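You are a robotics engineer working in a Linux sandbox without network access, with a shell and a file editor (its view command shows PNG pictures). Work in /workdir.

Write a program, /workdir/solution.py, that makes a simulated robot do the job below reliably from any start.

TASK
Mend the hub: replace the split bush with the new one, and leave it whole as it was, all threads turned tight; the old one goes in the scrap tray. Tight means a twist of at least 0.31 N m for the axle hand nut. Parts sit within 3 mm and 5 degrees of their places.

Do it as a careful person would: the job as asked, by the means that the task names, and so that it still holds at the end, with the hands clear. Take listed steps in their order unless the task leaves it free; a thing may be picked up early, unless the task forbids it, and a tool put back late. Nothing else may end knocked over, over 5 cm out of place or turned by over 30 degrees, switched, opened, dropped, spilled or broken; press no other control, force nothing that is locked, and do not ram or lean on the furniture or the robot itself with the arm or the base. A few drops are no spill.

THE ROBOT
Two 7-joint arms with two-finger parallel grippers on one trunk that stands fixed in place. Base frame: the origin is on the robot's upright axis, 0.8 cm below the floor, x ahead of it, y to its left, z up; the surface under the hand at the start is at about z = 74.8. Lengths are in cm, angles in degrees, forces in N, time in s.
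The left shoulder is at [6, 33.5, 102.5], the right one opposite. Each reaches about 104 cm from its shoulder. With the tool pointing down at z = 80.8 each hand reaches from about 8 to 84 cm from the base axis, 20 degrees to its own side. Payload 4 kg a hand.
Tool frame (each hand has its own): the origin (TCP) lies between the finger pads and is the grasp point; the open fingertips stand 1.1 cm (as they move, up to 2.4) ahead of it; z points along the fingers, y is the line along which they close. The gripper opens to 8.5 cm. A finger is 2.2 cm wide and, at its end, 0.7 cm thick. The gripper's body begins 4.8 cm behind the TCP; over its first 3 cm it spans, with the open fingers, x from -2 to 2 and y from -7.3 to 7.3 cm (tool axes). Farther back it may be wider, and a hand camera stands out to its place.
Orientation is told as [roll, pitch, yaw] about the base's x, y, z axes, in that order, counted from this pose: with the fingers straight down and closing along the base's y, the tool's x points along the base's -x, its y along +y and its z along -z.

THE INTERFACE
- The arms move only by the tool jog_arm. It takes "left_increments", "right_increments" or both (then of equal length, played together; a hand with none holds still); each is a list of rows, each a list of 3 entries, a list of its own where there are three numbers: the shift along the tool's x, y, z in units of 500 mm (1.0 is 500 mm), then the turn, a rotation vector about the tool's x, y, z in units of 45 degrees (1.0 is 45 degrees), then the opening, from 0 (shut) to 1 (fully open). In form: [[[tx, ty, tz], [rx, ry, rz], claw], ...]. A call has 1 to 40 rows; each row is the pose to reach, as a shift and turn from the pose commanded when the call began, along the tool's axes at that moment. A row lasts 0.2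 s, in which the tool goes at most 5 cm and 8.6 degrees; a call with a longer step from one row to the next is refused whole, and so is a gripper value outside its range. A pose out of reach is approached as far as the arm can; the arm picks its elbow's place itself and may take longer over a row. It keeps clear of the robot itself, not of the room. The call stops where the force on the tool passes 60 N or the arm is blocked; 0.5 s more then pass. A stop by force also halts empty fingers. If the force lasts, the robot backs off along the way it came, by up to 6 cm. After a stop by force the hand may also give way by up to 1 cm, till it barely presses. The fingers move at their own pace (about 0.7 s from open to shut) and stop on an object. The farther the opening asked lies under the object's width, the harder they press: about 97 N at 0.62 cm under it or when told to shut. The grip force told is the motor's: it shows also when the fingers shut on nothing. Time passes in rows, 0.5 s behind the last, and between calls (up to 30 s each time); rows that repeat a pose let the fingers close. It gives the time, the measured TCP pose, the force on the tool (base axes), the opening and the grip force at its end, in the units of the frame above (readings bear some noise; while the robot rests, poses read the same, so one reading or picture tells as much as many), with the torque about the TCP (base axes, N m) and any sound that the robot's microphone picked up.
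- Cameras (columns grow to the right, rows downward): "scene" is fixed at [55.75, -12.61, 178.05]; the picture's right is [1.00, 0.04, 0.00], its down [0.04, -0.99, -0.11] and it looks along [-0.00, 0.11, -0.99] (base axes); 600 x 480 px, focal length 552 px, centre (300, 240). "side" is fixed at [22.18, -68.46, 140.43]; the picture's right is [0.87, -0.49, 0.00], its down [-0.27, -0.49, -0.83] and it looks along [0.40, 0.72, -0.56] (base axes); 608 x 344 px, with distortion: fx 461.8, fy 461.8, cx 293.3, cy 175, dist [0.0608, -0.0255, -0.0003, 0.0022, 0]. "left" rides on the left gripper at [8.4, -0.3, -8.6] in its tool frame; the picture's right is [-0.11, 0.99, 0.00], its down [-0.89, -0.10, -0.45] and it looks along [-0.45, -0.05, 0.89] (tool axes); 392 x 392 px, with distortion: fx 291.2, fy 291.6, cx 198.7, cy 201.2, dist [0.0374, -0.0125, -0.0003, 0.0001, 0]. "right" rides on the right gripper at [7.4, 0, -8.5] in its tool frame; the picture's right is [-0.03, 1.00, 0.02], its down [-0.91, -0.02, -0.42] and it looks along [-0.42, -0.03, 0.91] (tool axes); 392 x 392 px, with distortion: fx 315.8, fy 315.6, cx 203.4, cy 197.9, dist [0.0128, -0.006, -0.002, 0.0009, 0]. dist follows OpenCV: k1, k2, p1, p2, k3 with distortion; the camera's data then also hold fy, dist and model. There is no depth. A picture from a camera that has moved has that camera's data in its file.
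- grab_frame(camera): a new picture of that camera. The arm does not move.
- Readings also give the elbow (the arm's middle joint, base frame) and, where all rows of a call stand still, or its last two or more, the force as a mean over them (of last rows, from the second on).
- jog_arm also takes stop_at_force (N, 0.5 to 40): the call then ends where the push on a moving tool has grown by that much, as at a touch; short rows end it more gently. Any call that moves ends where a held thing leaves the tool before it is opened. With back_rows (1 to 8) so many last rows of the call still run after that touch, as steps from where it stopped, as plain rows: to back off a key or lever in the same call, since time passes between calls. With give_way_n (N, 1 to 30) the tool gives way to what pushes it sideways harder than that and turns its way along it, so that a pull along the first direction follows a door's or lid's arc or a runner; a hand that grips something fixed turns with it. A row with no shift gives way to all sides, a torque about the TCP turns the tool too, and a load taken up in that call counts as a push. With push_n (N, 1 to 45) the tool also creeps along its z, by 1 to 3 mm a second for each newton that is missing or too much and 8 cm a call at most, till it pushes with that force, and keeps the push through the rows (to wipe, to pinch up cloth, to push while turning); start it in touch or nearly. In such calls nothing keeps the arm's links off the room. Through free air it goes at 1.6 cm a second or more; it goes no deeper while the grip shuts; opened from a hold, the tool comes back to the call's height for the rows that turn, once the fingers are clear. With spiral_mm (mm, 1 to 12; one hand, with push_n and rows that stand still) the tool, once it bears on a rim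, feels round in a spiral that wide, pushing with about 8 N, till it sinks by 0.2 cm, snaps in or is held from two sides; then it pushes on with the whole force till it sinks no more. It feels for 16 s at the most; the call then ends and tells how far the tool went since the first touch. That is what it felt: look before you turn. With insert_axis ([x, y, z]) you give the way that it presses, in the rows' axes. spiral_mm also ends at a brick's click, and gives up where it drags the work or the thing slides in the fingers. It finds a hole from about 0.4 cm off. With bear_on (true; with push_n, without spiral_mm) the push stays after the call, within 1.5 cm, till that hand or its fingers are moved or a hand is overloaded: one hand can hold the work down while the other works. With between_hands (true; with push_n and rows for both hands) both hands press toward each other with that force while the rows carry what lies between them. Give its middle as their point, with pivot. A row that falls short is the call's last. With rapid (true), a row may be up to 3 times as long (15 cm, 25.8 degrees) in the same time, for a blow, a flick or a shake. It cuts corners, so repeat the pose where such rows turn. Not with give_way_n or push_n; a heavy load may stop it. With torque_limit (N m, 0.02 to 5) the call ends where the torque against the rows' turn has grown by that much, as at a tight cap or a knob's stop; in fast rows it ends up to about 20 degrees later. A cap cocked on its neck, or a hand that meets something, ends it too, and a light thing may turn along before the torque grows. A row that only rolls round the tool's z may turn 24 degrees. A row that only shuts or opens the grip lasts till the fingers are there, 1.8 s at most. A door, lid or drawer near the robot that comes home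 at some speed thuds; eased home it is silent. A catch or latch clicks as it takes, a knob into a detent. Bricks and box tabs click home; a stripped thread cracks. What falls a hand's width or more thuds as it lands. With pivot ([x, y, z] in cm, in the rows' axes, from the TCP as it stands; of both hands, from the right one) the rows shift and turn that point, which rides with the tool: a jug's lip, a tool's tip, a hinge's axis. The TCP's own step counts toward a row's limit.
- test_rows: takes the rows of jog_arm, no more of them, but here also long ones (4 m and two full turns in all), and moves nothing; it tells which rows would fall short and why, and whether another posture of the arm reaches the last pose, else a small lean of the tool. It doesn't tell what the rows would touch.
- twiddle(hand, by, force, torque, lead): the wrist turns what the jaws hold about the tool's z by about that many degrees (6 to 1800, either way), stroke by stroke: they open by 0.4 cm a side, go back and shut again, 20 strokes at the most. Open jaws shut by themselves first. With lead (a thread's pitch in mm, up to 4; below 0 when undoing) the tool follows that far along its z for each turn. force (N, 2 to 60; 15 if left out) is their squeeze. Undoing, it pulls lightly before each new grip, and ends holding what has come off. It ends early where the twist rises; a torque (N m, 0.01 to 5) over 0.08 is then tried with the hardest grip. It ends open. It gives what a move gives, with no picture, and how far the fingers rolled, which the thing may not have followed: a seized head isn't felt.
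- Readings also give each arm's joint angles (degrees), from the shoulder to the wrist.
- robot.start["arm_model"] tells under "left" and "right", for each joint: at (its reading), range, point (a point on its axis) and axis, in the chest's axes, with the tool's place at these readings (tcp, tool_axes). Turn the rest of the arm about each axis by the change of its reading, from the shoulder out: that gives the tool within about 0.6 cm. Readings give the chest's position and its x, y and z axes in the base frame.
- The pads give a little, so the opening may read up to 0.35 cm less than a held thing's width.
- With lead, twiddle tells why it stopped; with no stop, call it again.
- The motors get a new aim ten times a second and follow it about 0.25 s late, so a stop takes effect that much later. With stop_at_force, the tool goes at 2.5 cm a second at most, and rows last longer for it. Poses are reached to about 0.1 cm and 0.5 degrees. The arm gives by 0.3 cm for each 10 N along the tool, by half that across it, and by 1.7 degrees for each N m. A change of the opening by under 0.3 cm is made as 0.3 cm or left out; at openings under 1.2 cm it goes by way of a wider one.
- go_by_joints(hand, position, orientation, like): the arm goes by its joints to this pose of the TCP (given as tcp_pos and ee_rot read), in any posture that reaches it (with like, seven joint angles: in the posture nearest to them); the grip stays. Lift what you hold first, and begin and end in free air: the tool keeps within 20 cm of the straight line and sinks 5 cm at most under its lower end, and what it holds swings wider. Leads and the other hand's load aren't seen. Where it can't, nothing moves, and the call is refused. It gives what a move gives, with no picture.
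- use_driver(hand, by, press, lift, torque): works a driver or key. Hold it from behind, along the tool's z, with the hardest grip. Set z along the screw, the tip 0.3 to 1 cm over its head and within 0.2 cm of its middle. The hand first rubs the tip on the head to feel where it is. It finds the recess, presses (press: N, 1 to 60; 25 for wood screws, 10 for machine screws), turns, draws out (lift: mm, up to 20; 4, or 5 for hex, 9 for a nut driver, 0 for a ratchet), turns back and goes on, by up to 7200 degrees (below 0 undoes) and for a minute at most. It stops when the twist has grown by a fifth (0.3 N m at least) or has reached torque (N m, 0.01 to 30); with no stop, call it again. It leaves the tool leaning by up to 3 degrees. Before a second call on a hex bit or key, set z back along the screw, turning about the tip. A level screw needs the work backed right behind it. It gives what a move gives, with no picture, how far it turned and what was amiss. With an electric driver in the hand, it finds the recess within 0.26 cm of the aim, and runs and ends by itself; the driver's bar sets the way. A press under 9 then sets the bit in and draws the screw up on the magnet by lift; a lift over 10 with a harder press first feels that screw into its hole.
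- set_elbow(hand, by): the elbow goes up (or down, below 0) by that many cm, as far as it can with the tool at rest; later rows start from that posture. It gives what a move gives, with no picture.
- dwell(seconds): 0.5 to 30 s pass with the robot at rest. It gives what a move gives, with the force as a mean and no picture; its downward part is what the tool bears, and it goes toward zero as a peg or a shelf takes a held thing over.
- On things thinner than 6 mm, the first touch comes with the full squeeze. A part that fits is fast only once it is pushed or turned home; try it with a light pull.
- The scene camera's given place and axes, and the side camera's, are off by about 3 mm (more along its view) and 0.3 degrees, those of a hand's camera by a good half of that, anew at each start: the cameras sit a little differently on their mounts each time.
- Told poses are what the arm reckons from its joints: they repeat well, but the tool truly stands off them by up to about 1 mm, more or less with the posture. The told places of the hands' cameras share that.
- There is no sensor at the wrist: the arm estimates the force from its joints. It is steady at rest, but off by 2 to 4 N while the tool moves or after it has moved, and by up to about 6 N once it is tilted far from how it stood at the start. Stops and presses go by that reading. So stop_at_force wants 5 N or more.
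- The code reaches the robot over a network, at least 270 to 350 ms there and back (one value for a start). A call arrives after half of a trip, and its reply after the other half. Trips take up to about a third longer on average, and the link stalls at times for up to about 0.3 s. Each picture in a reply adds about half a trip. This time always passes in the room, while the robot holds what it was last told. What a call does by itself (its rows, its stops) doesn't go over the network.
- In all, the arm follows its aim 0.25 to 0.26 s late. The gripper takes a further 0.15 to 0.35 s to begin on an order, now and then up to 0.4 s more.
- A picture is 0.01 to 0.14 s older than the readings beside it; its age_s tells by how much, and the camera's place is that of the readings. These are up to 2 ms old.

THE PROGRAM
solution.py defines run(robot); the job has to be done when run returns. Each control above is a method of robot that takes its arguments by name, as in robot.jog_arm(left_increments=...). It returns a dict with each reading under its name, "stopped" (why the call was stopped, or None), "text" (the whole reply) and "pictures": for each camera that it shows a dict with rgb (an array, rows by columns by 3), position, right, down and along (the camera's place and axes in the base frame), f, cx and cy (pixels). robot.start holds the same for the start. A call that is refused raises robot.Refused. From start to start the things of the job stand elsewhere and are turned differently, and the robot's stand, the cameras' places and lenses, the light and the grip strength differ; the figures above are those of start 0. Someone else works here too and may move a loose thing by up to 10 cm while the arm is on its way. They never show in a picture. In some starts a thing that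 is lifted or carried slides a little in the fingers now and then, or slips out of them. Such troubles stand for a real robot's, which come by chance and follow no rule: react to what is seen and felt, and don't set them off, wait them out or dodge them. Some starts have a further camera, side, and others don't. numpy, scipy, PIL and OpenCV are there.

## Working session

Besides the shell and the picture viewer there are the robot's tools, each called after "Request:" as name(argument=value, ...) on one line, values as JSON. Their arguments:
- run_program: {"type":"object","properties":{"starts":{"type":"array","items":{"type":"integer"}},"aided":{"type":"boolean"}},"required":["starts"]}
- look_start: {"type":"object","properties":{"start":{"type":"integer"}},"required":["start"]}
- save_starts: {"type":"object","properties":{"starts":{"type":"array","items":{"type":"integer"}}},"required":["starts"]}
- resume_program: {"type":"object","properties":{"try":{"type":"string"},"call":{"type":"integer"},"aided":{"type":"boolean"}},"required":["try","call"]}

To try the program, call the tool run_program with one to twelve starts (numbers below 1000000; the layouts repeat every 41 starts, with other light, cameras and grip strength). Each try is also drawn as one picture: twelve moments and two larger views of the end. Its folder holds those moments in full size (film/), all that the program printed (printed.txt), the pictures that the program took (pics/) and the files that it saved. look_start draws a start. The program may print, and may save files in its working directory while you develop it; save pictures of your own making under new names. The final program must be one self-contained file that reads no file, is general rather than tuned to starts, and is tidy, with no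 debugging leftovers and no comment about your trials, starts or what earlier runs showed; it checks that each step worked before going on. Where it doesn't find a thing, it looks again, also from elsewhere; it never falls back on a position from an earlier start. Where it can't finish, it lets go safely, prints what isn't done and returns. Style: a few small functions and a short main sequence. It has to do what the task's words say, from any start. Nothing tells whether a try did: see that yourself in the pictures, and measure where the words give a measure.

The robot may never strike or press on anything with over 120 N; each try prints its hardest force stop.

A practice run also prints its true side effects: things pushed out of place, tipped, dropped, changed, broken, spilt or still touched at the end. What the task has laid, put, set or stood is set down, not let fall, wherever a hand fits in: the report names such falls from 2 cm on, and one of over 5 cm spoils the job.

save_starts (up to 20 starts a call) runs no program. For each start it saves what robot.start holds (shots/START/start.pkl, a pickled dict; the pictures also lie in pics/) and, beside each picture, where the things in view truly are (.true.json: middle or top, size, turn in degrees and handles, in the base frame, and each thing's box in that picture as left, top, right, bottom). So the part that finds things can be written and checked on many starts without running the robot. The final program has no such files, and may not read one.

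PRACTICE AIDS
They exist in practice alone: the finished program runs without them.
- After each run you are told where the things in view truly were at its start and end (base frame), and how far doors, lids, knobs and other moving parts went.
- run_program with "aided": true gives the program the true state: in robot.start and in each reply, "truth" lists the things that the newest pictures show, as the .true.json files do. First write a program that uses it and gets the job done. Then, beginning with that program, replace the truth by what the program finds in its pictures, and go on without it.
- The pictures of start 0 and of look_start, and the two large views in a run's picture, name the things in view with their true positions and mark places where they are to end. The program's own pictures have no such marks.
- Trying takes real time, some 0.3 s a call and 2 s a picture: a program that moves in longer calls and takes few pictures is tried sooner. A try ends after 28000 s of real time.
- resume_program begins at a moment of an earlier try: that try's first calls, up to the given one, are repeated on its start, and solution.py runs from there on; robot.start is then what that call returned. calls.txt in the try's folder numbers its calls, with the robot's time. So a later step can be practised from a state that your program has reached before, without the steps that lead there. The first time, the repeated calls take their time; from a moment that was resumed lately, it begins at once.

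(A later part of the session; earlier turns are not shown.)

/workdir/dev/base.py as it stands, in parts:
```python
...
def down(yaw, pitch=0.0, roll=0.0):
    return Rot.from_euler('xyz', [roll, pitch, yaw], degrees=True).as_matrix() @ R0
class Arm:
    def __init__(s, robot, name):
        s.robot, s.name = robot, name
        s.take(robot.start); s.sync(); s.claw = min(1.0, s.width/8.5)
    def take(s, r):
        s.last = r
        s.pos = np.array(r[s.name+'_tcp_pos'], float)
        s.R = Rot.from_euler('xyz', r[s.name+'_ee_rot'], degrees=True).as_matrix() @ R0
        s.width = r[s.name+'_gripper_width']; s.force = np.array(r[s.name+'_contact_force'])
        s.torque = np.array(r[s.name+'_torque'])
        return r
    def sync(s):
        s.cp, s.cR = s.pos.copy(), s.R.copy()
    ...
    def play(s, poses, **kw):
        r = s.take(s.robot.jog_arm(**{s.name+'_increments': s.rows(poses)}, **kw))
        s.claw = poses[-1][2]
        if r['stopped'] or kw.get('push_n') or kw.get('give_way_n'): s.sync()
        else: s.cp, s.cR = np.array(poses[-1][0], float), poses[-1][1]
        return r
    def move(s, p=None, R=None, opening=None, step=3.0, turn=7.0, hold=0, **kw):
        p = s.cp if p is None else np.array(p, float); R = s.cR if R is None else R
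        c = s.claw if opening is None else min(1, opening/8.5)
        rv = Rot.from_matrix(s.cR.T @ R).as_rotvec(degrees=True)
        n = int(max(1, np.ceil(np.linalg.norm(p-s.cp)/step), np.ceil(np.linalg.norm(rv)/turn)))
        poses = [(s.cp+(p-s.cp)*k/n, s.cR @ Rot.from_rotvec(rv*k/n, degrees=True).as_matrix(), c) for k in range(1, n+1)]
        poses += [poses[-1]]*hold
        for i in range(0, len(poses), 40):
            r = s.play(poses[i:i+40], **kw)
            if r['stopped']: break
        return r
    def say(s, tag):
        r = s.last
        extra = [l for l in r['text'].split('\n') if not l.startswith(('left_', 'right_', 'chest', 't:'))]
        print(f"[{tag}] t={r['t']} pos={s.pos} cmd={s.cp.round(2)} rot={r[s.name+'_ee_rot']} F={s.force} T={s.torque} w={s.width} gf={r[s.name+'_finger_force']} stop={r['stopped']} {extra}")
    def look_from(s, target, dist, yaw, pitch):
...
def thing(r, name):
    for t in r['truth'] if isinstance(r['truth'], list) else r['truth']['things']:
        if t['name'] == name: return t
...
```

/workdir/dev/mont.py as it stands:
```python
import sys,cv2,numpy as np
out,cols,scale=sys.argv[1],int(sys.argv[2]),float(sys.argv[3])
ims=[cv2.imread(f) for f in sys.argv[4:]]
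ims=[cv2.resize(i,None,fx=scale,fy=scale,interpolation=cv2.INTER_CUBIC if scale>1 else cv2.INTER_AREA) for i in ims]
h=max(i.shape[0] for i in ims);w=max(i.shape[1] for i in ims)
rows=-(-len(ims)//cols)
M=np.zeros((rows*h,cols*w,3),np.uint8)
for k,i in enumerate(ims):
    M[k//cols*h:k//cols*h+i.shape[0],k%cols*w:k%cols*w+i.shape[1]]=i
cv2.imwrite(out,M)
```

View /workdir/pics/a.png

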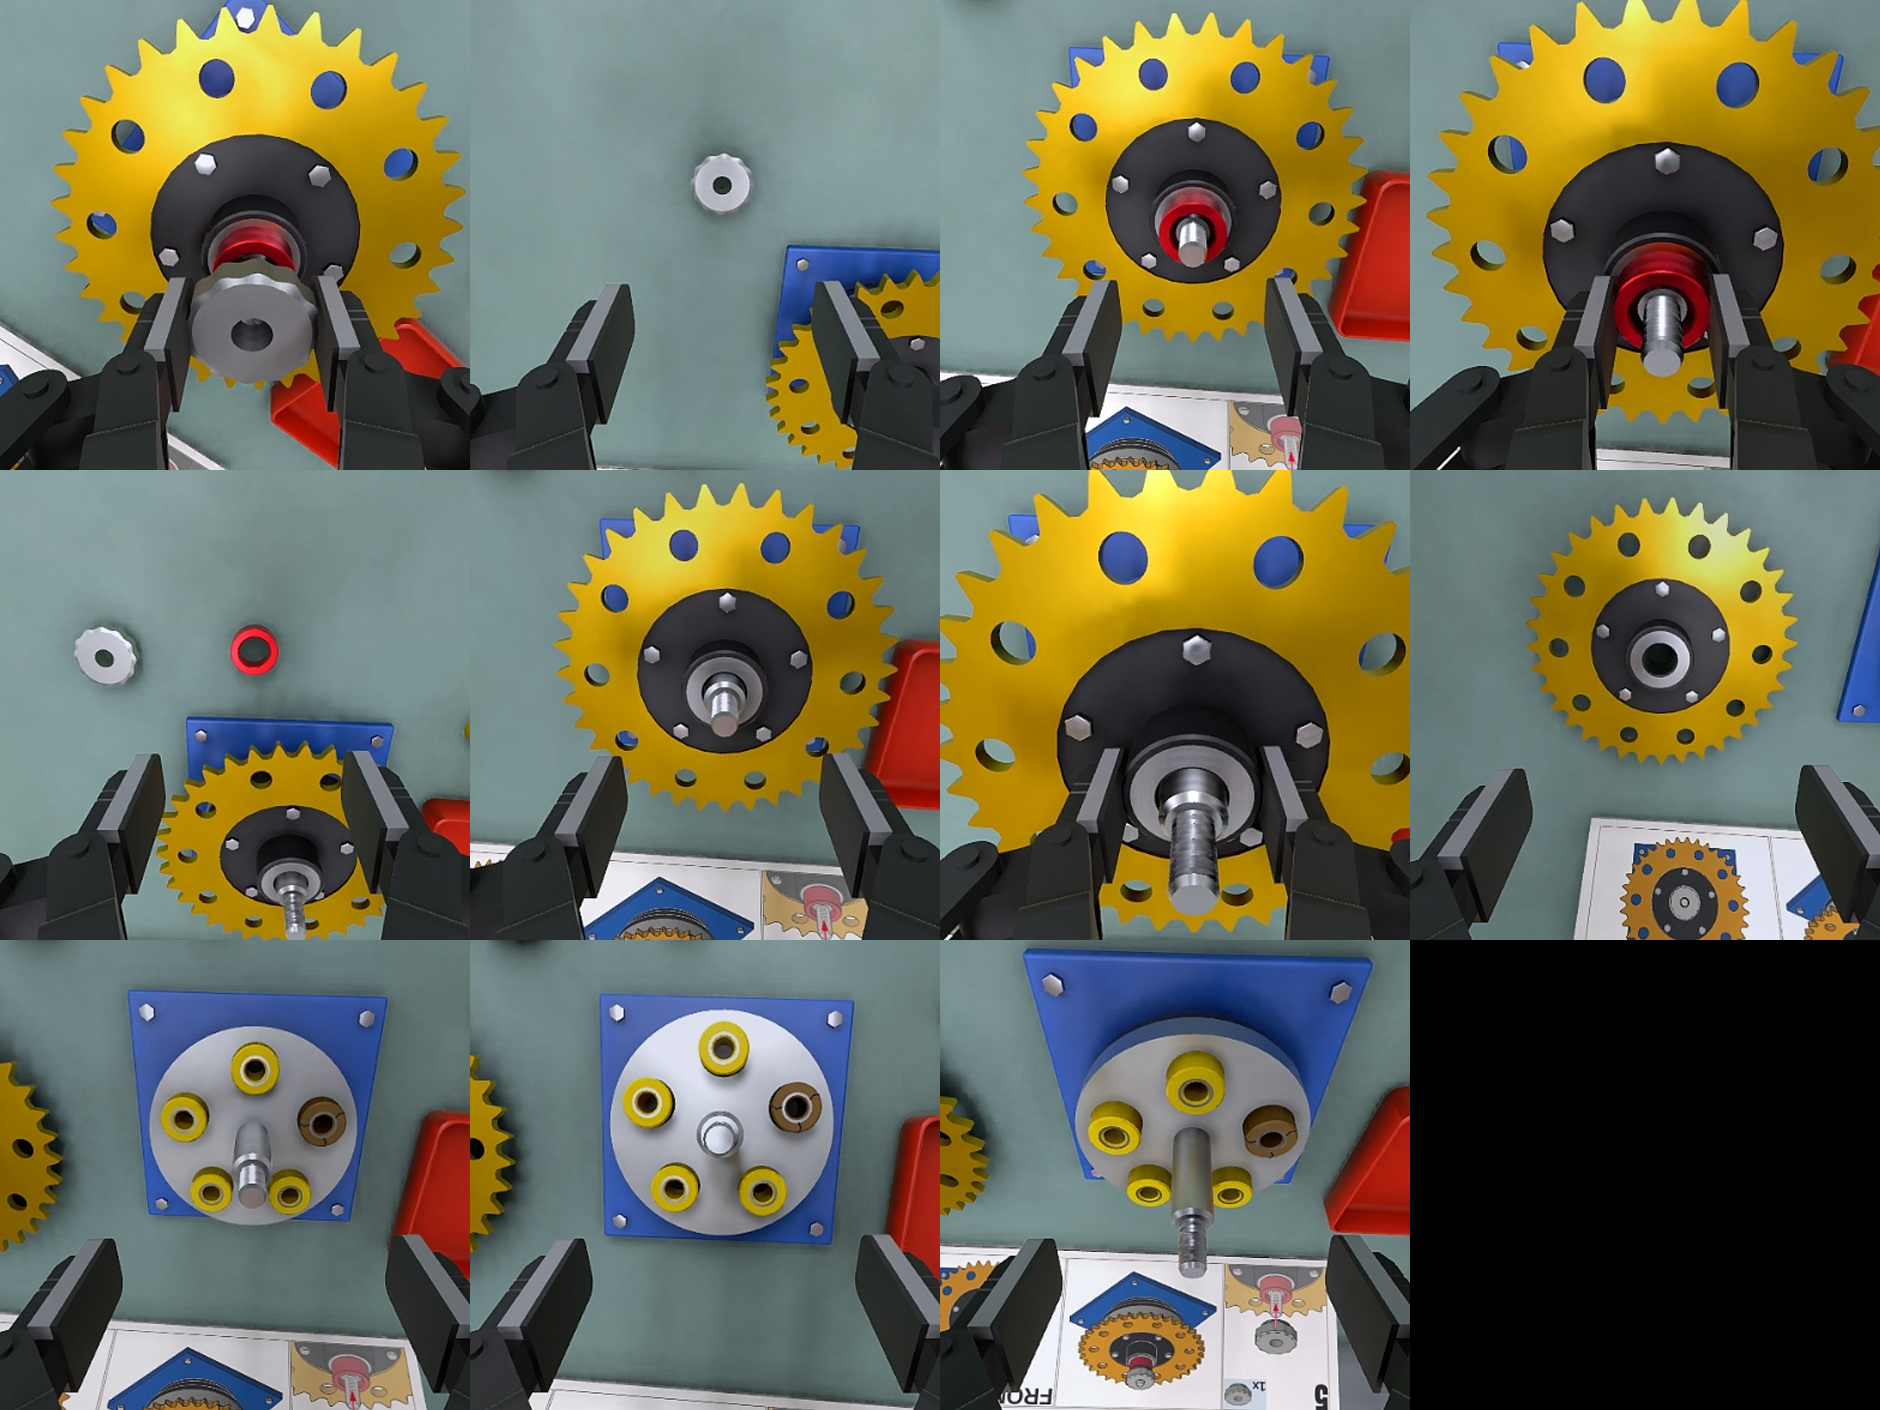

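```bash
cd /workdir; cat >> dev/base.py <<'E'
_seen=set()
def show(r):
    for t in r['truth']:
        if 'centre' in t and 'leaflet' not in t['name']:
            s=f"    {t['name']} {t['centre']} yaw {t['yaw']} tilt {t['tilt']} {t['foot_top_z']}"
            if s not in _seen: print(s); _seen.add(s)
E
sed -i "s/'left_', 'right_', 'chest', 't:'/'left', 'right', 'chest', 't:', 'stopped'/" dev/base.py
cat > dev/e4.py <<'E'
def run(robot):
    a = Arm(robot, 'right')
    def pic(): show(robot.grab_frame(camera='right'))
    show(robot.start)
    c = np.array([55.47,-7.9,0]); b=np.array([54.42,-3.95,0])
    l = Arm(robot,'left'); l.move([35,45,105])
    a.move(b+[0,0,92], down(-75), opening=3.8); pic()
    a.move(b+[0,0,83.2]); a.move(b+[0,0,80.5], step=.2, stop_at_force=6); a.say('touch hub')
    z=a.pos[2]
    a.move(b+[0,0,z+.2]); a.move(opening=0, hold=2); a.say('grip'); pic()
    for dz in (.5,1,1.5,2,2.5):
        a.move(b+[0,0,z+dz], step=.25, hold=2); a.say('pull')
    a.move(b+[0,0,92]); pic()
    a.move([61.6,7.8,92], down(-5)); a.move([61.6,7.8,81]); a.move([61.6,7.8,77], step=.2, stop_at_force=6); a.say('tray')
    a.move(opening=4, hold=2); a.move([61.6,7.8,92]); pic()
    a.move([48.7,7.15,85], down(0), opening=5); pic()
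    a.move([48.7,7.15,z+.3-2.8]); a.move(opening=0, hold=2); a.say('grip new'); pic()
    a.move([48.7,7.15,92]); a.move(b+[0,0,92], down(-75)); pic()
    a.move(b+[0,0,z+2.5], hold=2); pic(); a.say('over')
    a.move(b+[0,0,z-.2], step=.15, stop_at_force=8); a.say('in'); pic()
    a.move(hold=5, push_n=20, spiral_mm=3); a.say('spiral'); pic()
    a.move(opening=3.8, hold=2); a.move(b+[0,0,92]); a.move(c+[0,0,92], down(0), opening=8); pic()
    a.move([56,-30.2,92]); a.move([56,-30.2,80]); a.move(opening=0,hold=2); a.say('sprocket')
    a.move([56,-30.2,93]); a.move(c+[0,0,93], hold=2); pic(); a.say('over')
    a.move(c+[0,0,83.3], step=.3, stop_at_force=10); a.say('on'); pic()
    a.move(hold=5, push_n=15); a.say('push'); pic()
    a.move(opening=6, hold=2); a.move(c+[0,0,92]); pic()
    a.move([42,-9.92,92]); a.move([42,-9.92,77.4]); a.move(opening=0,hold=2); a.say('spacer')
    a.move([42,-9.92,91]); a.move(c+[0,0,91], hold=2); pic()
    a.move(c+[0,0,85], step=.3, stop_at_force=8); a.say('on'); pic()
    a.move(opening=6, hold=2); a.move(c+[0,0,92])
    a.move([42,-20.02,92]); a.move([42,-20.02,77.3]); a.move(opening=0,hold=2); a.say('nut')
    a.move([42,-20.02,91]); a.move(c+[0,0,91], hold=2); pic()
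    a.move(c+[0,0,87], step=.15, stop_at_force=6); a.say('on'); pic()
E
cat dev/base.py dev/e4.py > solution.py
```

```text
(no output)
```

Request:
resume_program(try="runs/005_start0", call=44, aided=true)

```text
start 0: the program ran to its end; ended at 378 s after 70 calls; force stops 0; side effects: cush nut is still touched; picture: runs/006_start0/film.png
truly, at the start (base frame, cm): bush middle [48.7, 7.1, 76.1], turned -82.0 degrees; pinned sprocket middle [55.4, -8.0, 80.9], turned -93.0 degrees; axle spacer middle [55.5, -7.9, 83.9], turned -93.0 degrees; axle hand nut middle [55.5, -7.9, 85.7], turned -24.0 degrees; cush scrap top [61.6, 7.8, 75.2], turned 85.0 degrees; scrap tray middle [61.6, 7.8, 76.3], turned 85.0 degrees; rear hub leaflet middle [84.4, -16.3, 88.5], turned -95.0 degrees
truly, at the end (base frame, cm): bush middle [51.4, -7.7, 78.9], turned -93.0 degrees; bush middle [53.9, -11.7, 78.9], turned -94.0 degrees; bush middle [58.6, -10.5, 78.9], turned -94.0 degrees; bush middle [58.9, -5.7, 78.9], turned -93.0 degrees; bush middle [48.7, 7.1, 76.1], turned -82.0 degrees; pinned sprocket middle [53.8, -19.2, 78.3], turned 155.0 degrees; axle spacer middle [55.5, -7.9, 79.7], turned -97.0 degrees; axle hand nut middle [55.5, -7.9, 87.5], turned 163.0 degrees; split bush middle [54.5, -3.9, 78.9], turned -92.0 degrees; cush scrap top [61.6, 6.8, 75.2], turned 84.0 degrees; scrap tray middle [61.6, 6.8, 76.3], turned 84.0 degrees; rear hub leaflet middle [84.4, -16.3, 88.5], turned -95.0 degrees
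over] t=283.7 pos=[54.4  -4.02 92.02] cmd=[54.42 -3.95 92.  ] rot=[-0.1, 0.0, -74.6] F=[0.9 2.1 0. ] T=[-0.43  0.23 -0.12] w=0.0 gf=70.0 stop=None []
[in] t=288.9 pos=[54.42 -3.96 89.29] cmd=[54.42 -3.95 89.3 ] rot=[-0.1, 0.0, -74.6] F=[ 1.8 -0.6  2.1] T=[0.22 0.26 0.14] w=0.0 gf=69.9 stop=None []
[spiral] t=310.9 pos=[54.51 -3.93 82.57] cmd=[54.51 -3.93 82.57] rot=[0.3, 0.4, -75.0] F=[-1.9  3.9  7.6] T=[-0.08  0.15  0.  ] w=0.0 gf=68.9 stop=None ['the right tool went since the first touch: [0.11, 0.04, 0.01]']
    split bush [54.5, -4.0, 78.9] yaw -92.0 tilt 0 [77.6, 80.2]
    split bush [54.5, -3.9, 78.9] yaw -92.0 tilt 0 [77.6, 80.2]
[sprocket] t=325.6 pos=[ 56.12 -30.54  79.68] cmd=[ 56.  -30.2  80. ] rot=[-0.3, 0.1, 0.2] F=[-0.8  0.7  0.7] T=[-0.03 -0.01 -0.09] w=0.0 gf=77.4 stop=None []
[over] t=330.5 pos=[55.52 -8.11 92.45] cmd=[55.47 -7.9  93.  ] rot=[-0.5, 0.2, 0.3] F=[1.  0.7 1.8] T=[-0.12  0.06  0.1 ] w=0.0 gf=76.8 stop=None []
[on] t=334.9 pos=[55.5  -8.23 89.11] cmd=[55.5  -8.23 89.11] rot=[-0.5, 0.2, 0.3] F=[0.8 0.8 2.5] T=[-0.16  0.22  0.03] w=0.0 gf=76.9 stop=stopped in row 15 (right hand): the force on the tool changed by as much as was asked; the commanded pose now lies on the row's line, as far along as the tool got []
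[push] t=337.5 pos=[55.49 -8.21 89.1 ] cmd=[55.49 -8.21 89.1 ] rot=[-0.4, 0.0, 0.3] F=[-2.6 -1.4 14.9] T=[-0.16  0.33  0.06] w=0.0 gf=76.9 stop=None []
[spacer] t=348.5 pos=[42.04 -9.71 77.14] cmd=[42.   -9.92 77.4 ] rot=[0.0, 0.1, 0.2] F=[-0.5  0.7 14. ] T=[ 0.24  0.2  -0.06] w=3.2 gf=96.5 stop=None []
    axle spacer [55.5, -8.0, 88.6] yaw -94.0 tilt 1 [87.8, 89.3]
[on] t=358.0 pos=[55.47 -7.86 84.11] cmd=[55.47 -7.9  85.  ] rot=[-0.5, 0.3, 0.1] F=[1.  0.9 2. ] T=[-0.12  0.16  0.2 ] w=3.2 gf=97.0 stop=None []
    axle spacer [55.5, -7.9, 82.5] yaw -95.0 tilt 1 [81.8, 83.2]
[nut] t=368.6 pos=[ 41.99 -19.79  77.04] cmd=[ 42.   -20.02  77.3 ] rot=[-0.1, 0.0, 0.4] F=[-2.   1.6 15.5] T=[0.1  0.23 0.09] w=4.08 gf=94.0 stop=None []
    axle spacer [55.5, -7.9, 79.7] yaw -97.0 tilt 0 [79.0, 80.4]
    axle hand nut [55.5, -8.0, 88.8] yaw 163.0 tilt 1 [87.9, 89.6]
[on] t=376.9 pos=[55.44 -7.88 88.83] cmd=[55.44 -7.88 88.83] rot=[-0.6, 0.1, 0.3] F=[0.3 0.4 0.3] T=[ 0.05  0.13 -0.06] w=4.08 gf=93.7 stop=stopped in row 12 (right hand): the force on the tool changed by as much as was asked; the commanded pose now lies on the row's line, as far along as the tool got []
    axle hand nut [55.5, -7.9, 87.5] yaw 163.0 tilt 1 [86.6, 88.4]
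```

```bash
cd /workdir; tail -3 runs/005_start0/calls.txt; d=$(ls -d runs/* | tail -1); cut -c1-330 $d/printed.txt; python3 dev/mont.py pics/a.png 6 0.8 $(ls $d/pics/*right.png | grep -v /000_)
```

```text
52 244.2 s jog_arm
53 244.6 s grab_frame
54 246.4 s jog_arm
    bush [48.7, 7.1, 76.1] yaw -82.0 tilt 0 [74.8, 77.4]
    pinned sprocket [56.1, -30.3, 77.1] yaw -93.0 tilt 0 [74.8, 79.4]
    axle spacer [42.0, -10.0, 75.5] yaw -94.0 tilt 0 [74.8, 76.2]
    axle hand nut [42.0, -20.1, 75.7] yaw 161.0 tilt 0 [74.8, 76.5]
    scrap tray [61.6, 7.8, 76.3] yaw 85.0 tilt 0 [74.8, 77.7]
    bush [51.4, -7.7, 78.9] yaw -93.0 tilt 0 [77.6, 80.2]
    bush [53.9, -11.7, 78.9] yaw -93.0 tilt 0 [77.6, 80.2]
    bush [58.6, -10.5, 78.9] yaw -93.0 tilt 0 [77.6, 80.2]
    bush [58.9, -5.7, 78.9] yaw -93.0 tilt 0 [77.6, 80.2]
    pinned sprocket [55.4, -8.5, 89.8] yaw -164.0 tilt 98 [78.3, 101.4]
    split bush [54.4, -4.0, 78.9] yaw -93.0 tilt 0 [77.6, 80.2]
[touch hub] t=243.3 pos=[54.75 -2.8  89.5 ] cmd=[54.75 -2.8  89.5 ] rot=[2.3, -1.5, -75.1] F=[ 1.5  0.5 -0.2] T=[-0.05  0.31 -0.09] w=3.84 gf=0.2 stop=stopped in row 4 (right hand): the force on the tool changed by as much as was asked; the commanded pose now lies on the row's line, as far along as the tool got []
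[grip] t=246.6 pos=[54.3  -3.9  89.72] cmd=[54.42 -3.95 89.7 ] rot=[2.2, -1.4, -75.1] F=[1.2 1.8 1.5] T=[-0.1   0.25 -0.11] w=0.0 gf=68.9 stop=None []
    bush [53.9, -11.7, 78.9] yaw -94.0 tilt 0 [77.6, 80.2]
    bush [58.6, -10.5, 78.9] yaw -94.0 tilt 0 [77.6, 80.2]
    pinned sprocket [53.8, -19.2, 78.3] yaw 155.0 tilt 21 [72.7, 83.9]
[pull] t=248.8 pos=[54.32 -3.88 90.04] cmd=[54.42 -3.95 90.  ] rot=[2.3, -1.4, -75.1] F=[-0.8  1.4  0.4] T=[-0.21 -0.14 -0.11] w=0.0 gf=68.6 stop=None []
[pull] t=250.4 pos=[54.31 -3.9  90.5 ] cmd=[54.42 -3.95 90.5 ] rot=[2.3, -1.4, -75.1] F=[ 0.1  0.5 -0.3] T=[-0.02  0.05 -0.11] w=0.0 gf=68.1 stop=None []
[pull] t=252.1 pos=[54.36 -3.91 90.99] cmd=[54.42 -3.95 91.  ] rot=[2.3, -1.4, -75.1] F=[ 1.9 -0.7 -2.1] T=[ 0.18  0.16 -0.01] w=0.0 gf=69.5 stop=None []
[pull] t=253.7 pos=[54.34 -3.93 91.56] cmd=[54.42 -3.95 91.5 ] rot=[2.3, -1.4, -75.1] F=[0.7 0.3 0.4] T=[-0.03  0.17 -0.1 ] w=0.0 gf=69.2 stop=None []
[pull] t=255.4 pos=[54.3  -3.93 92.01] cmd=[54.42 -3.95 92.  ] rot=[2.3, -1.4, -75.1] F=[ 1.7  1.1 -0.3] T=[-0.1   0.28 -0.19] w=0.0 gf=69.1 stop=None []
[tray] t=266.9 pos=[61.49  7.9  77.53] cmd=[61.49  7.9  77.53] rot=[0.1, 0.3, -5.2] F=[0.7 1.4 2. ] T=[-0.16  0.16 -0.01] w=0.0 gf=71.8 stop=stopped in row 20 (right hand): the force on the tool changed by as much as was asked; the commanded pose now lies on the row's line, as far along as the tool got []
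    scrap tray [61.6, 6.8, 76.3] yaw 84.0 tilt 0 [74.8, 77.7]
[grip new] t=276.8 pos=[48.6   7.03 87.  ] cmd=[48.7   7.15 87.  ] rot=[-0.1, -0.2, 0.4] F=[0.2 0.5 1.8] T=[-0.08  0.13 -0.1 ] w=0.0 gf=69.5 stop=None []
[over] t=283.7 pos=[54.4  -4.02 92.02] cmd=[54.42 -3.95 92.  ] rot=[-0.1, 0.0, -74.6] F=[0.9 2.1 0. ] T=[-0.43  0.23 -0.12] w=0.0 gf=70.0 stop=None []
[in] t=288.9 pos=[54.42 -3.96 89.29] cmd=[54.42 -3.95 89.3 ] rot=[-0.1, 0.0, -74.6] F=[ 1.8 -0.6  2.1] T=[0.22 0.26 0.14] w=0.0 gf=69.9 stop=None []
[spiral] t=310.9 pos=[54.51 -3.93 82.57] cmd=[54.51 -3.93 82.57] rot=[0.3, 0.4, -75.0] F=[-1.9  3.9  7.6] T=[-0.08  0.15  0.  ] w=0.0 gf=68.9 stop=None ['the right tool went since the first touch: [0.11, 0.04, 0.01]']
    split bush [54.5, -4.0, 78.9] yaw -92.0 tilt 0 [77.6, 80.2]
    split bush [54.5, -3.9, 78.9] yaw -92.0 tilt 0 [77.6, 80.2]
[sprocket] t=325.6 pos=[ 56.12 -30.54  79.68] cmd=[ 56.  -30.2  80. ] rot=[-0.3, 0.1, 0.2] F=[-0.8  0.7  0.7] T=[-0.03 -0.01 -0.09] w=0.0 gf=77.4 stop=None []
[over] t=330.5 pos=[55.52 -8.11 92.45] cmd=[55.47 -7.9  93.  ] rot=[-0.5, 0.2, 0.3] F=[1.  0.7 1.8] T=[-0.12  0.06  0.1 ] w=0.0 gf=76.8 stop=None []
[on] t=334.9 pos=[55.5  -8.23 89.11] cmd=[55.5  -8.23 89.11] rot=[-0.5, 0.2, 0.3] F=[0.8 0.8 2.5] T=[-0.16  0.22  0.03] w=0.0 gf=76.9 stop=stopped in row 15 (right hand): the force on the tool changed by as much as was asked; the commanded pose now lies on the row's line, as far along as the tool got []
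[push] t=337.5 pos=[55.49 -8.21 89.1 ] cmd=[55.49 -8.21 89.1 ] rot=[-0.4, 0.0, 0.3] F=[-2.6 -1.4 14.9] T=[-0.16  0.33  0.06] w=0.0 gf=76.9 stop=None []
[spacer] t=348.5 pos=[42.04 -9.71 77.14] cmd=[42.   -9.92 77.4 ] rot=[0.0, 0.1, 0.2] F=[-0.5  0.7 14. ] T=[ 0.24  0.2  -0.06] w=3.2 gf=96.5 stop=None []
    axle spacer [55.5, -8.0, 88.6] yaw -94.0 tilt 1 [87.8, 89.3]
[on] t=358.0 pos=[55.47 -7.86 84.11] cmd=[55.47 -7.9  85.  ] rot=[-0.5, 0.3, 0.1] F=[1.  0.9 2. ] T=[-0.12  0.16  0.2 ] w=3.2 gf=97.0 stop=None []
    axle spacer [55.5, -7.9, 82.5] yaw -95.0 tilt 1 [81.8, 83.2]
[nut] t=368.6 pos=[ 41.99 -19.79  77.04] cmd=[ 42.   -20.02  77.3 ] rot=[-0.1, 0.0, 0.4] F=[-2.   1.6 15.5] T=[0.1  0.23 0.09] w=4.08 gf=94.0 stop=None []
    axle spacer [55.5, -7.9, 79.7] yaw -97.0 tilt 0 [79.0, 80.4]
    axle hand nut [55.5, -8.0, 88.8] yaw 163.0 tilt 1 [87.9, 89.6]
[on] t=376.9 pos=[55.44 -7.88 88.83] cmd=[55.44 -7.88 88.83] rot=[-0.6, 0.1, 0.3] F=[0.3 0.4 0.3] T=[ 0.05  0.13 -0.06] w=4.08 gf=93.7 stop=stopped in row 12 (right hand): the force on the tool changed by as much as was asked; the commanded pose now lies on the row's line, as far along as the tool got []
    axle hand nut [55.5, -7.9, 87.5] yaw 163.0 tilt 1 [86.6, 88.4]
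```

```bash
cd /workdir; python3 - <<'E'
s=open('dev/base.py').read()
s=s.replace("""        if r['stopped'] or kw.get('push_n') or kw.get('give_way_n'): s.sync()
        else: s.cp, s.cR = np.array(poses[-1][0], float), poses[-1][1]
""","        s.sync()\n")
s=s.replace("R = s.cR if R is None else R\n","R = getattr(s,'wantR',s.cR) if R is None else R\n        s.wantR = R\n")
s=s.replace(" cmd={s.cp.round(2)}","").replace("stop={r['stopped']}","stop={str(r['stopped'])[:75]}")
open('dev/base.py','w').write(s)
E
cat dev/base.py dev/e4.py > solution.py
```

```text
(no output)
```

Request:
resume_program(try="runs/005_start0", call=54, aided=true)

```text
start 0: the program ran to its end; ended at 392 s after 70 calls; force stops 0; side effects: cush nut is still touched; picture: runs/007_start0/film.png
truly, at the start (base frame, cm): bush middle [48.7, 7.1, 76.1], turned -82.0 degrees; pinned sprocket middle [55.4, -8.0, 80.9], turned -93.0 degrees; axle spacer middle [55.5, -7.9, 83.9], turned -93.0 degrees; axle hand nut middle [55.5, -7.9, 85.7], turned -24.0 degrees; cush scrap top [61.6, 7.8, 75.2], turned 85.0 degrees; scrap tray middle [61.6, 7.8, 76.3], turned 85.0 degrees; rear hub leaflet middle [84.4, -16.3, 88.5], turned -95.0 degrees
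truly, at the end (base frame, cm): bush middle [51.4, -7.7, 78.9], turned -93.0 degrees; bush middle [54.0, -11.8, 78.9], turned -93.0 degrees; bush middle [58.6, -10.5, 78.9], turned -93.0 degrees; bush middle [58.9, -5.7, 78.9], turned -93.0 degrees; bush middle [54.4, -4.0, 78.9], turned -155.0 degrees; pinned sprocket middle [55.5, -8.1, 80.9], turned -93.0 degrees; axle spacer middle [55.5, -7.9, 83.9], turned -94.0 degrees; axle hand nut middle [55.5, -7.9, 86.5], turned 161.0 degrees; split bush middle [61.8, 7.7, 76.5], turned -23.0 degrees; cush scrap top [61.6, 7.8, 75.2], turned 85.0 degrees; scrap tray middle [61.6, 7.8, 76.3], turned 85.0 degrees; rear hub leaflet middle [84.4, -16.3, 88.5], turned -95.0 degrees
h [48.8, 7.2, 76.2] yaw -80.0 tilt 1 [74.8, 77.5]
    bush [54.6, -4.0, 89.6] yaw -155.0 tilt 1 [88.2, 90.9]
    bush [54.4, -4.0, 81.2] yaw -155.0 tilt 1 [79.9, 82.6]
[over] t=297.7 pos=[54.35 -3.96 83.75] rot=[0.2, -0.2, -74.9] F=[1.2 0.8 0.5] T=[-0.13  0.22  0.06] w=2.57 gf=96.7 stop=None []
[in] t=303.1 pos=[54.39 -3.91 81.44] rot=[-0.3, -0.2, -74.9] F=[0.6 0.  2.7] T=[0.12 0.31 0.02] w=2.57 gf=96.8 stop=stopped in row 19 (right hand): the force on the tool changed by as much as []
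    bush [54.4, -4.0, 78.9] yaw -155.0 tilt 1 [77.6, 80.3]
[spiral] t=321.1 pos=[54.43 -3.93 81.44] rot=[-1.5, 0.1, -74.4] F=[1.5 3.5 6.7] T=[-0.04  0.31 -0.16] w=2.57 gf=96.6 stop=None ['the right tool went since the first touch: [0.04, 0.0, -0.01]']
    bush [54.4, -4.0, 78.9] yaw -155.0 tilt 0 [77.6, 80.2]
[sprocket] t=335.3 pos=[ 56.04 -30.1   79.97] rot=[-0.3, -0.1, 0.0] F=[0.2 0.5 0.5] T=[ 0.14 -0.05  0.05] w=4.4 gf=93.2 stop=None []
    pinned sprocket [55.6, -8.0, 90.1] yaw -93.0 tilt 0 [87.7, 92.4]
[over] t=340.1 pos=[55.55 -7.85 92.89] rot=[0.1, 0.0, 0.0] F=[ 0.5 -0.5 -2.5] T=[0.05 0.15 0.07] w=4.4 gf=93.6 stop=None []
[on] t=348.3 pos=[55.45 -7.85 83.74] rot=[-0.3, -0.1, -0.1] F=[ 1.5 -0.2 -0.1] T=[0.23 0.4  0.06] w=4.4 gf=94.0 stop=stopped in row 32 (right hand): the force on the tool changed by as much as []
    pinned sprocket [55.5, -8.0, 80.9] yaw -93.0 tilt 0 [78.6, 83.2]
[push] t=350.8 pos=[55.46 -7.85 83.75] rot=[-0.2, -0.1, 0.0] F=[-1.2  0.   8.8] T=[-0.31  0.44  0.03] w=4.4 gf=93.2 stop=None []
    pinned sprocket [55.5, -8.1, 80.9] yaw -93.0 tilt 0 [78.6, 83.2]
[spacer] t=361.4 pos=[42.1  -9.98 77.36] rot=[0.3, -0.3, 0.0] F=[ 0.3 -0.4  1.5] T=[0.07 0.05 0.  ] w=3.2 gf=97.3 stop=None []
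    axle spacer [55.4, -8.0, 89.1] yaw -94.0 tilt 0 [88.4, 89.8]
[on] t=371.1 pos=[55.47 -7.84 85.76] rot=[0.0, -0.2, 0.0] F=[ 1.3 -0.7  1.8] T=[0.18 0.25 0.21] w=3.2 gf=96.3 stop=stopped in row 20 (right hand): the force on the tool changed by as much as []
    axle spacer [55.5, -7.9, 83.9] yaw -94.0 tilt 0 [83.2, 84.6]
[nut] t=381.0 pos=[ 41.98 -20.05  77.35] rot=[0.1, 0.0, 0.0] F=[ 1.1 -0.5  4.8] T=[0.13 0.2  0.17] w=4.11 gf=93.0 stop=None []
    axle hand nut [55.5, -8.0, 89.2] yaw 161.0 tilt 0 [88.3, 90.1]
[on] t=391.0 pos=[55.47 -7.89 88.14] rot=[0.1, 0.1, 0.0] F=[-0.7 -0.4  1.6] T=[-0.01  0.01  0.18] w=4.11 gf=93.6 stop=stopped in row 20 (right hand): the force on the tool changed by as much as []
    axle hand nut [55.5, -7.9, 86.5] yaw 161.0 tilt 0 [85.6, 87.3]
```

```bash
cd /workdir; d=$(ls -d runs/* | tail -1); echo $d; tail -1 $d/calls.txt; cut -c1-330 $d/printed.txt | sed -n '11,48p'; python3 dev/mont.py pics/a.png 6 0.8 $(ls $d/pics/*right.png | grep -v /000_)
```

```text
runs/007_start0
124 391.3 s grab_frame
[touch hub] t=258.1 pos=[54.46 -3.95 81.23] rot=[0.0, 0.1, -75.1] F=[0.2 0.9 3.3] T=[-0.13  0.05  0.14] w=3.84 gf=0.4 stop=stopped in row 13 (right hand): the force on the tool changed by as much as []
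[grip] t=260.5 pos=[54.36 -3.96 81.45] rot=[0.0, 0.1, -75.1] F=[0.7 1.5 0.8] T=[-0.2   0.22  0.  ] w=2.6 gf=90.2 stop=None []
[pull] t=262.7 pos=[54.43 -4.01 81.72] rot=[-0.1, -0.2, -74.8] F=[ 0.3  1.1 -0.1] T=[-0.13  0.03 -0.02] w=2.6 gf=96.8 stop=None []
[pull] t=264.6 pos=[54.45 -3.97 82.24] rot=[0.0, -0.2, -74.8] F=[ 1.3  0.2 -1.2] T=[ 0.04  0.15 -0.13] w=2.6 gf=96.4 stop=None []
[pull] t=266.2 pos=[54.41 -3.85 82.7 ] rot=[0.0, 0.3, -75.3] F=[ 1.7  0.8 -0.1] T=[-0.2   0.23 -0.05] w=2.6 gf=96.4 stop=None []
[pull] t=268.0 pos=[54.39 -4.   83.24] rot=[0.0, -0.2, -74.8] F=[ 0.1 -0.3 -0.8] T=[ 0.08  0.06 -0.06] w=2.6 gf=96.9 stop=None []
[pull] t=269.7 pos=[54.44 -3.96 83.75] rot=[0.1, 0.1, -75.1] F=[ 0.1 -0.1 -0.4] T=[ 0.04  0.06 -0.19] w=2.6 gf=96.7 stop=None []
    split bush [54.5, -4.0, 89.5] yaw -93.0 tilt 0 [88.2, 90.8]
[tray] t=280.2 pos=[61.65  7.8  79.03] rot=[0.1, -0.2, -5.1] F=[0.9 0.5 2.5] T=[0.01 0.35 0.2 ] w=2.6 gf=96.7 stop=stopped in row 14 (right hand): the force on the tool changed by as much as []
    split bush [61.8, 7.7, 76.5] yaw -23.0 tilt 0 [75.2, 77.8]
[grip new] t=290.0 pos=[48.66  7.22 78.67] rot=[0.0, 0.2, 0.3] F=[1.2 1.2 2.1] T=[-0.08  0.21  0.11] w=2.57 gf=96.7 stop=None []
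    bush [48.8, 7.2, 76.2] yaw -80.0 tilt 1 [74.8, 77.5]
    bush [54.6, -4.0, 89.6] yaw -155.0 tilt 1 [88.2, 90.9]
    bush [54.4, -4.0, 81.2] yaw -155.0 tilt 1 [79.9, 82.6]
[over] t=297.7 pos=[54.35 -3.96 83.75] rot=[0.2, -0.2, -74.9] F=[1.2 0.8 0.5] T=[-0.13  0.22  0.06] w=2.57 gf=96.7 stop=None []
[in] t=303.1 pos=[54.39 -3.91 81.44] rot=[-0.3, -0.2, -74.9] F=[0.6 0.  2.7] T=[0.12 0.31 0.02] w=2.57 gf=96.8 stop=stopped in row 19 (right hand): the force on the tool changed by as much as []
    bush [54.4, -4.0, 78.9] yaw -155.0 tilt 1 [77.6, 80.3]
[spiral] t=321.1 pos=[54.43 -3.93 81.44] rot=[-1.5, 0.1, -74.4] F=[1.5 3.5 6.7] T=[-0.04  0.31 -0.16] w=2.57 gf=96.6 stop=None ['the right tool went since the first touch: [0.04, 0.0, -0.01]']
    bush [54.4, -4.0, 78.9] yaw -155.0 tilt 0 [77.6, 80.2]
[sprocket] t=335.3 pos=[ 56.04 -30.1   79.97] rot=[-0.3, -0.1, 0.0] F=[0.2 0.5 0.5] T=[ 0.14 -0.05  0.05] w=4.4 gf=93.2 stop=None []
    pinned sprocket [55.6, -8.0, 90.1] yaw -93.0 tilt 0 [87.7, 92.4]
[over] t=340.1 pos=[55.55 -7.85 92.89] rot=[0.1, 0.0, 0.0] F=[ 0.5 -0.5 -2.5] T=[0.05 0.15 0.07] w=4.4 gf=93.6 stop=None []
[on] t=348.3 pos=[55.45 -7.85 83.74] rot=[-0.3, -0.1, -0.1] F=[ 1.5 -0.2 -0.1] T=[0.23 0.4  0.06] w=4.4 gf=94.0 stop=stopped in row 32 (right hand): the force on the tool changed by as much as []
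    pinned sprocket [55.5, -8.0, 80.9] yaw -93.0 tilt 0 [78.6, 83.2]
[push] t=350.8 pos=[55.46 -7.85 83.75] rot=[-0.2, -0.1, 0.0] F=[-1.2  0.   8.8] T=[-0.31  0.44  0.03] w=4.4 gf=93.2 stop=None []
    pinned sprocket [55.5, -8.1, 80.9] yaw -93.0 tilt 0 [78.6, 83.2]
[spacer] t=361.4 pos=[42.1  -9.98 77.36] rot=[0.3, -0.3, 0.0] F=[ 0.3 -0.4  1.5] T=[0.07 0.05 0.  ] w=3.2 gf=97.3 stop=None []
    axle spacer [55.4, -8.0, 89.1] yaw -94.0 tilt 0 [88.4, 89.8]
[on] t=371.1 pos=[55.47 -7.84 85.76] rot=[0.0, -0.2, 0.0] F=[ 1.3 -0.7  1.8] T=[0.18 0.25 0.21] w=3.2 gf=96.3 stop=stopped in row 20 (right hand): the force on the tool changed by as much as []
    axle spacer [55.5, -7.9, 83.9] yaw -94.0 tilt 0 [83.2, 84.6]
[nut] t=381.0 pos=[ 41.98 -20.05  77.35] rot=[0.1, 0.0, 0.0] F=[ 1.1 -0.5  4.8] T=[0.13 0.2  0.17] w=4.11 gf=93.0 stop=None []
    axle hand nut [55.5, -8.0, 89.2] yaw 161.0 tilt 0 [88.3, 90.1]
[on] t=391.0 pos=[55.47 -7.89 88.14] rot=[0.1, 0.1, 0.0] F=[-0.7 -0.4  1.6] T=[-0.01  0.01  0.18] w=4.11 gf=93.6 stop=stopped in row 20 (right hand): the force on the tool changed by as much as []
    axle hand nut [55.5, -7.9, 86.5] yaw 161.0 tilt 0 [85.6, 87.3]
```

View /workdir/pics/a.png

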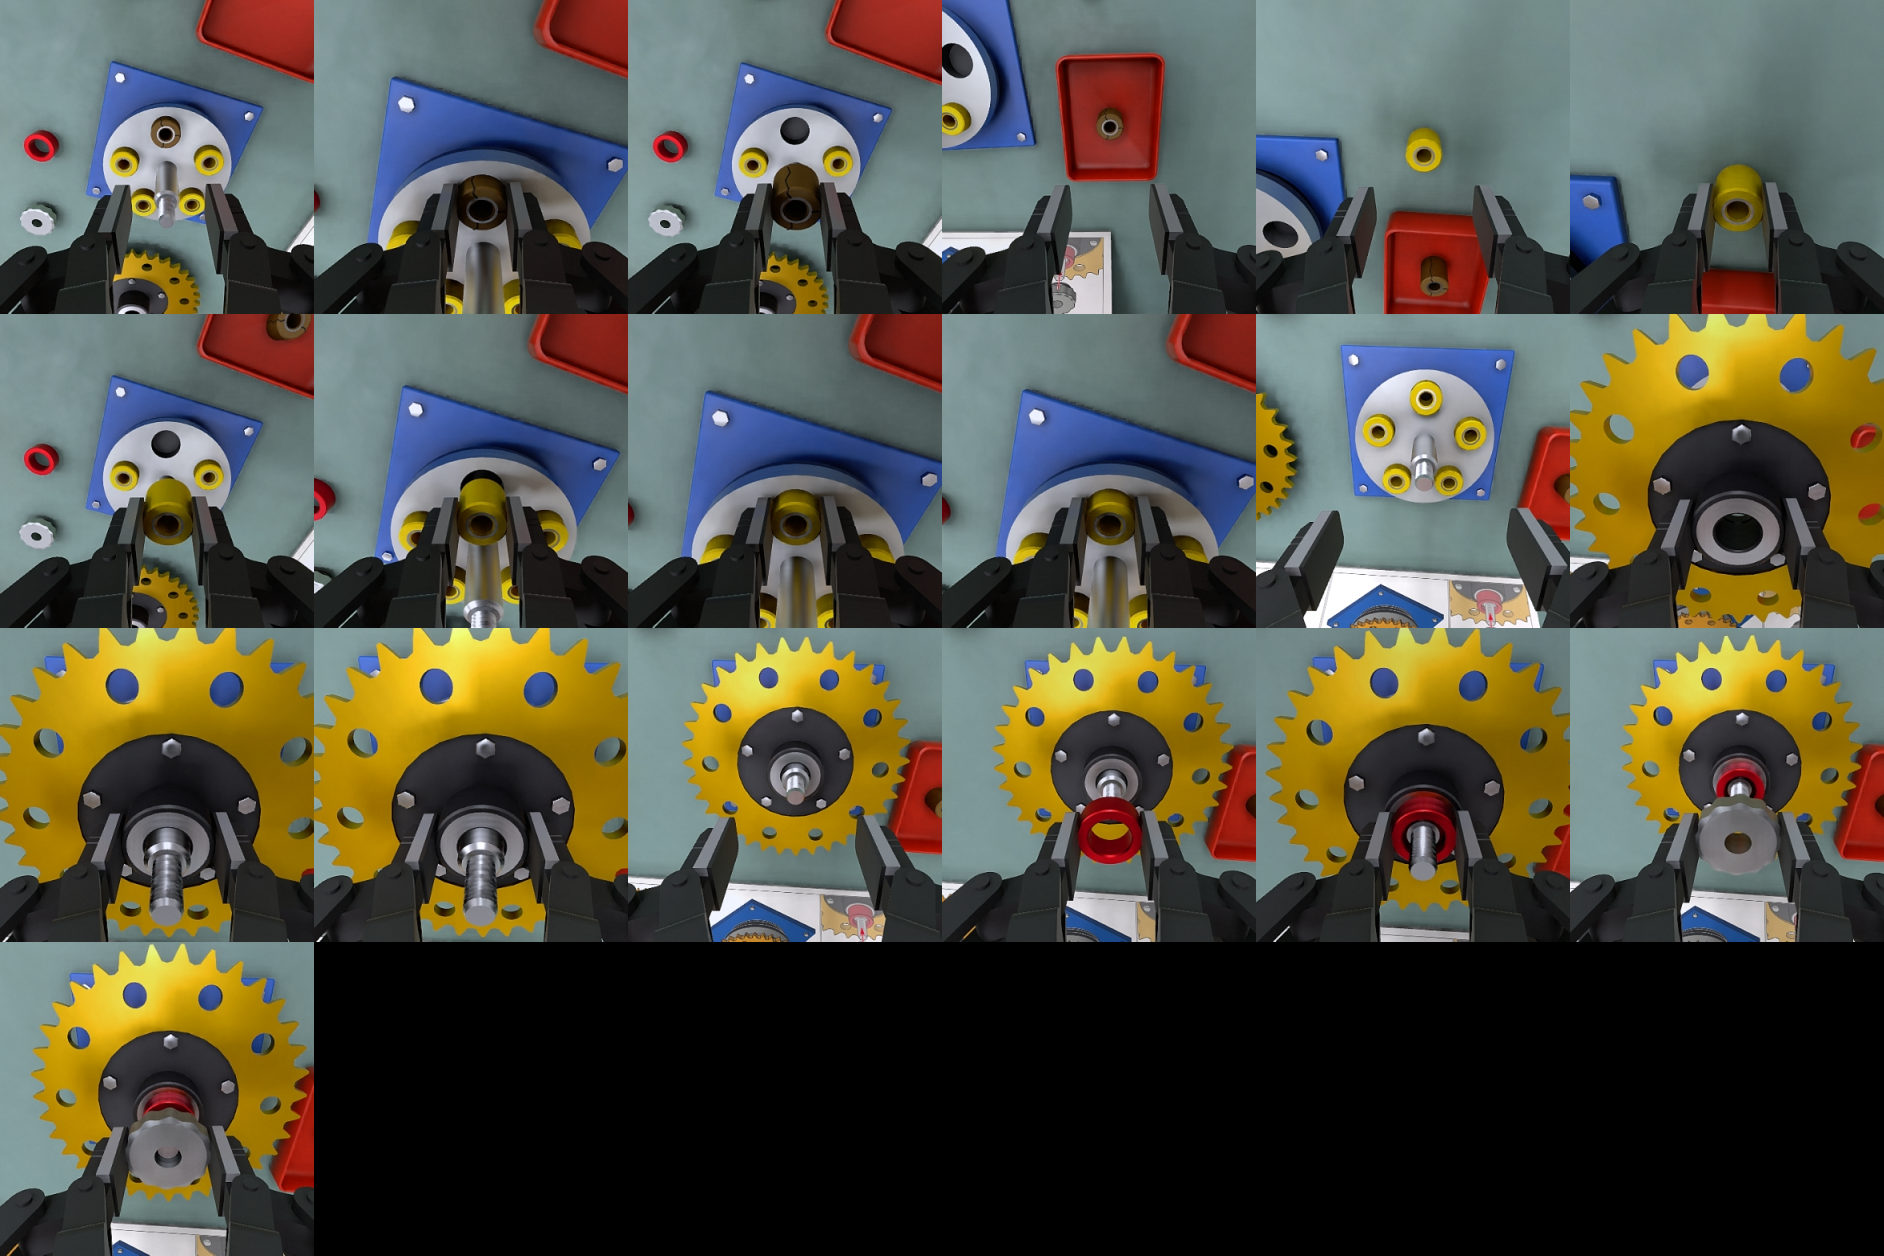

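```bash
cd /workdir; cat > dev/e5.py <<'E'
def run(robot):
    a = Arm(robot, 'right'); a.claw=0
    def pic():
        t=thing(robot.grab_frame(camera='right'),'axle hand nut'); print('   ',t['centre'],t['yaw'],t['tilt'],t['foot_top_z'])
    for i in range(5):
        r = a.take(robot.twiddle(hand='right', by=1800, lead=1.8, force=20, torque=0.45)); a.sync(); a.say('tw'); pic()
        if r['stopped']: break
    for tq in (0.45,0.7,1.0,1.5,2.5):
        r = a.take(robot.twiddle(hand='right', by=90, lead=1.8, force=20, torque=tq)); a.sync(); a.say(f'tw {tq}'); print(r['stopped']); pic()
E
cat dev/base.py dev/e5.py > solution.py
```

```text
(no output)
```

Request:
resume_program(try="runs/007_start0", call=124, aided=true)

```text
start 0: the program ran to its end; ended at 629 s after 16 calls; force stops 0; side effects: the hand isn't clear of cush spacer; picture: runs/008_start0/film.png
truly, at the start (base frame, cm): bush middle [48.7, 7.1, 76.1], turned -82.0 degrees; pinned sprocket middle [55.4, -8.0, 80.9], turned -93.0 degrees; axle spacer middle [55.5, -7.9, 83.9], turned -93.0 degrees; axle hand nut middle [55.5, -7.9, 85.7], turned -24.0 degrees; cush scrap top [61.6, 7.8, 75.2], turned 85.0 degrees; scrap tray middle [61.6, 7.8, 76.3], turned 85.0 degrees; rear hub leaflet middle [84.4, -16.3, 88.5], turned -95.0 degrees
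truly, at the end (base frame, cm): bush middle [51.4, -7.7, 78.9], turned -93.0 degrees; bush middle [54.0, -11.8, 78.9], turned -93.0 degrees; bush middle [58.6, -10.5, 78.9], turned -93.0 degrees; bush middle [58.9, -5.7, 78.9], turned -93.0 degrees; bush middle [54.4, -4.0, 78.9], turned -155.0 degrees; pinned sprocket middle [55.5, -8.1, 80.9], turned -94.0 degrees; axle spacer middle [55.5, -7.9, 83.9], turned -94.0 degrees; axle hand nut middle [55.4, -8.0, 85.5], turned -120.0 degrees; split bush middle [61.8, 7.7, 76.5], turned -23.0 degrees; cush scrap top [61.6, 7.8, 75.2], turned 85.0 degrees; scrap tray middle [61.6, 7.8, 76.3], turned 85.0 degrees; rear hub leaflet middle [84.4, -16.3, 88.5], turned -95.0 degrees
[tw] t=459.1 pos=[55.4  -7.91 87.69] rot=[0.5, 0.0, 49.1] F=[1.1 0.1 1.4] T=[-0.02  0.08  0.05] w=6.04 gf=0.1 stop=None ['fingers rolled: 1030.0', 'strokes: 6']
    [55.5, -7.9, 86.0] -149.0 0 [85.1, 86.8]
[tw] t=522.0 pos=[55.35 -7.89 87.54] rot=[-0.5, -0.4, 19.0] F=[0.2 0.  0.1] T=[0.2  0.01 0.01] w=6.04 gf=0.0 stop=None ['fingers rolled: 750.0', 'strokes: 5']
    [55.5, -7.9, 85.6] -178.0 0 [84.8, 86.5]
[tw] t=564.5 pos=[55.45 -7.9  87.39] rot=[0.0, 0.6, 154.5] F=[-0.1  0.7  0.2] T=[ 0.05 -0.01  0.03] w=6.04 gf=0.2 stop=the twist at the wrist rose to the torque asked for ['fingers rolled: 276.0', 'strokes: 4']
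    [55.5, -8.0, 85.5] -102.0 0 [84.6, 86.3]
[tw 0.45] t=577.6 pos=[55.4  -7.88 87.35] rot=[-0.1, 0.6, 152.7] F=[ 0.6 -0.2  0.8] T=[0.1  0.15 0.07] w=6.04 gf=0.1 stop=the twist at the wrist rose to the torque asked for ['fingers rolled: 0.0', 'strokes: 2']
the twist at the wrist rose to the torque asked for
    [55.5, -8.0, 85.5] -104.0 0 [84.6, 86.3]
[tw 0.7] t=591.1 pos=[55.39 -7.89 87.32] rot=[0.0, 0.8, 150.0] F=[ 1.3  0.9 -0.2] T=[-0.03  0.12  0.07] w=6.04 gf=0.1 stop=the twist at the wrist rose to the torque asked for ['fingers rolled: 0.0', 'strokes: 2']
the twist at the wrist rose to the torque asked for
    [55.5, -8.0, 85.5] -106.0 0 [84.6, 86.3]
[tw 1.0] t=604.7 pos=[55.37 -7.87 87.25] rot=[-0.2, 0.7, 147.9] F=[1.9 0.5 0.1] T=[-0.08  0.32 -0.09] w=6.04 gf=0.0 stop=the twist at the wrist rose to the torque asked for ['fingers rolled: 0.0', 'strokes: 2']
the twist at the wrist rose to the torque asked for
    [55.5, -8.0, 85.5] -109.0 0 [84.6, 86.3]
[tw 1.5] t=618.1 pos=[55.26 -7.87 87.22] rot=[-0.2, 0.8, 141.6] F=[1.  1.6 0. ] T=[-0.11 -0.03  0.03] w=6.04 gf=0.1 stop=the twist at the wrist rose to the torque asked for ['fingers rolled: 0.0', 'strokes: 2']
the twist at the wrist rose to the torque asked for
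    [55.4, -8.0, 85.5] -115.0 0 [84.6, 86.3]
[tw 2.5] t=628.5 pos=[55.68 -7.53 87.22] rot=[-0.7, -0.3, 51.4] F=[0.4 0.5 0.6] T=[0.02 0.17 0.1 ] w=6.0 gf=0.0 stop=None ['fingers rolled: 90.0', 'strokes: 2']
None
    [55.4, -8.0, 85.5] -120.0 0 [84.6, 86.3]
```

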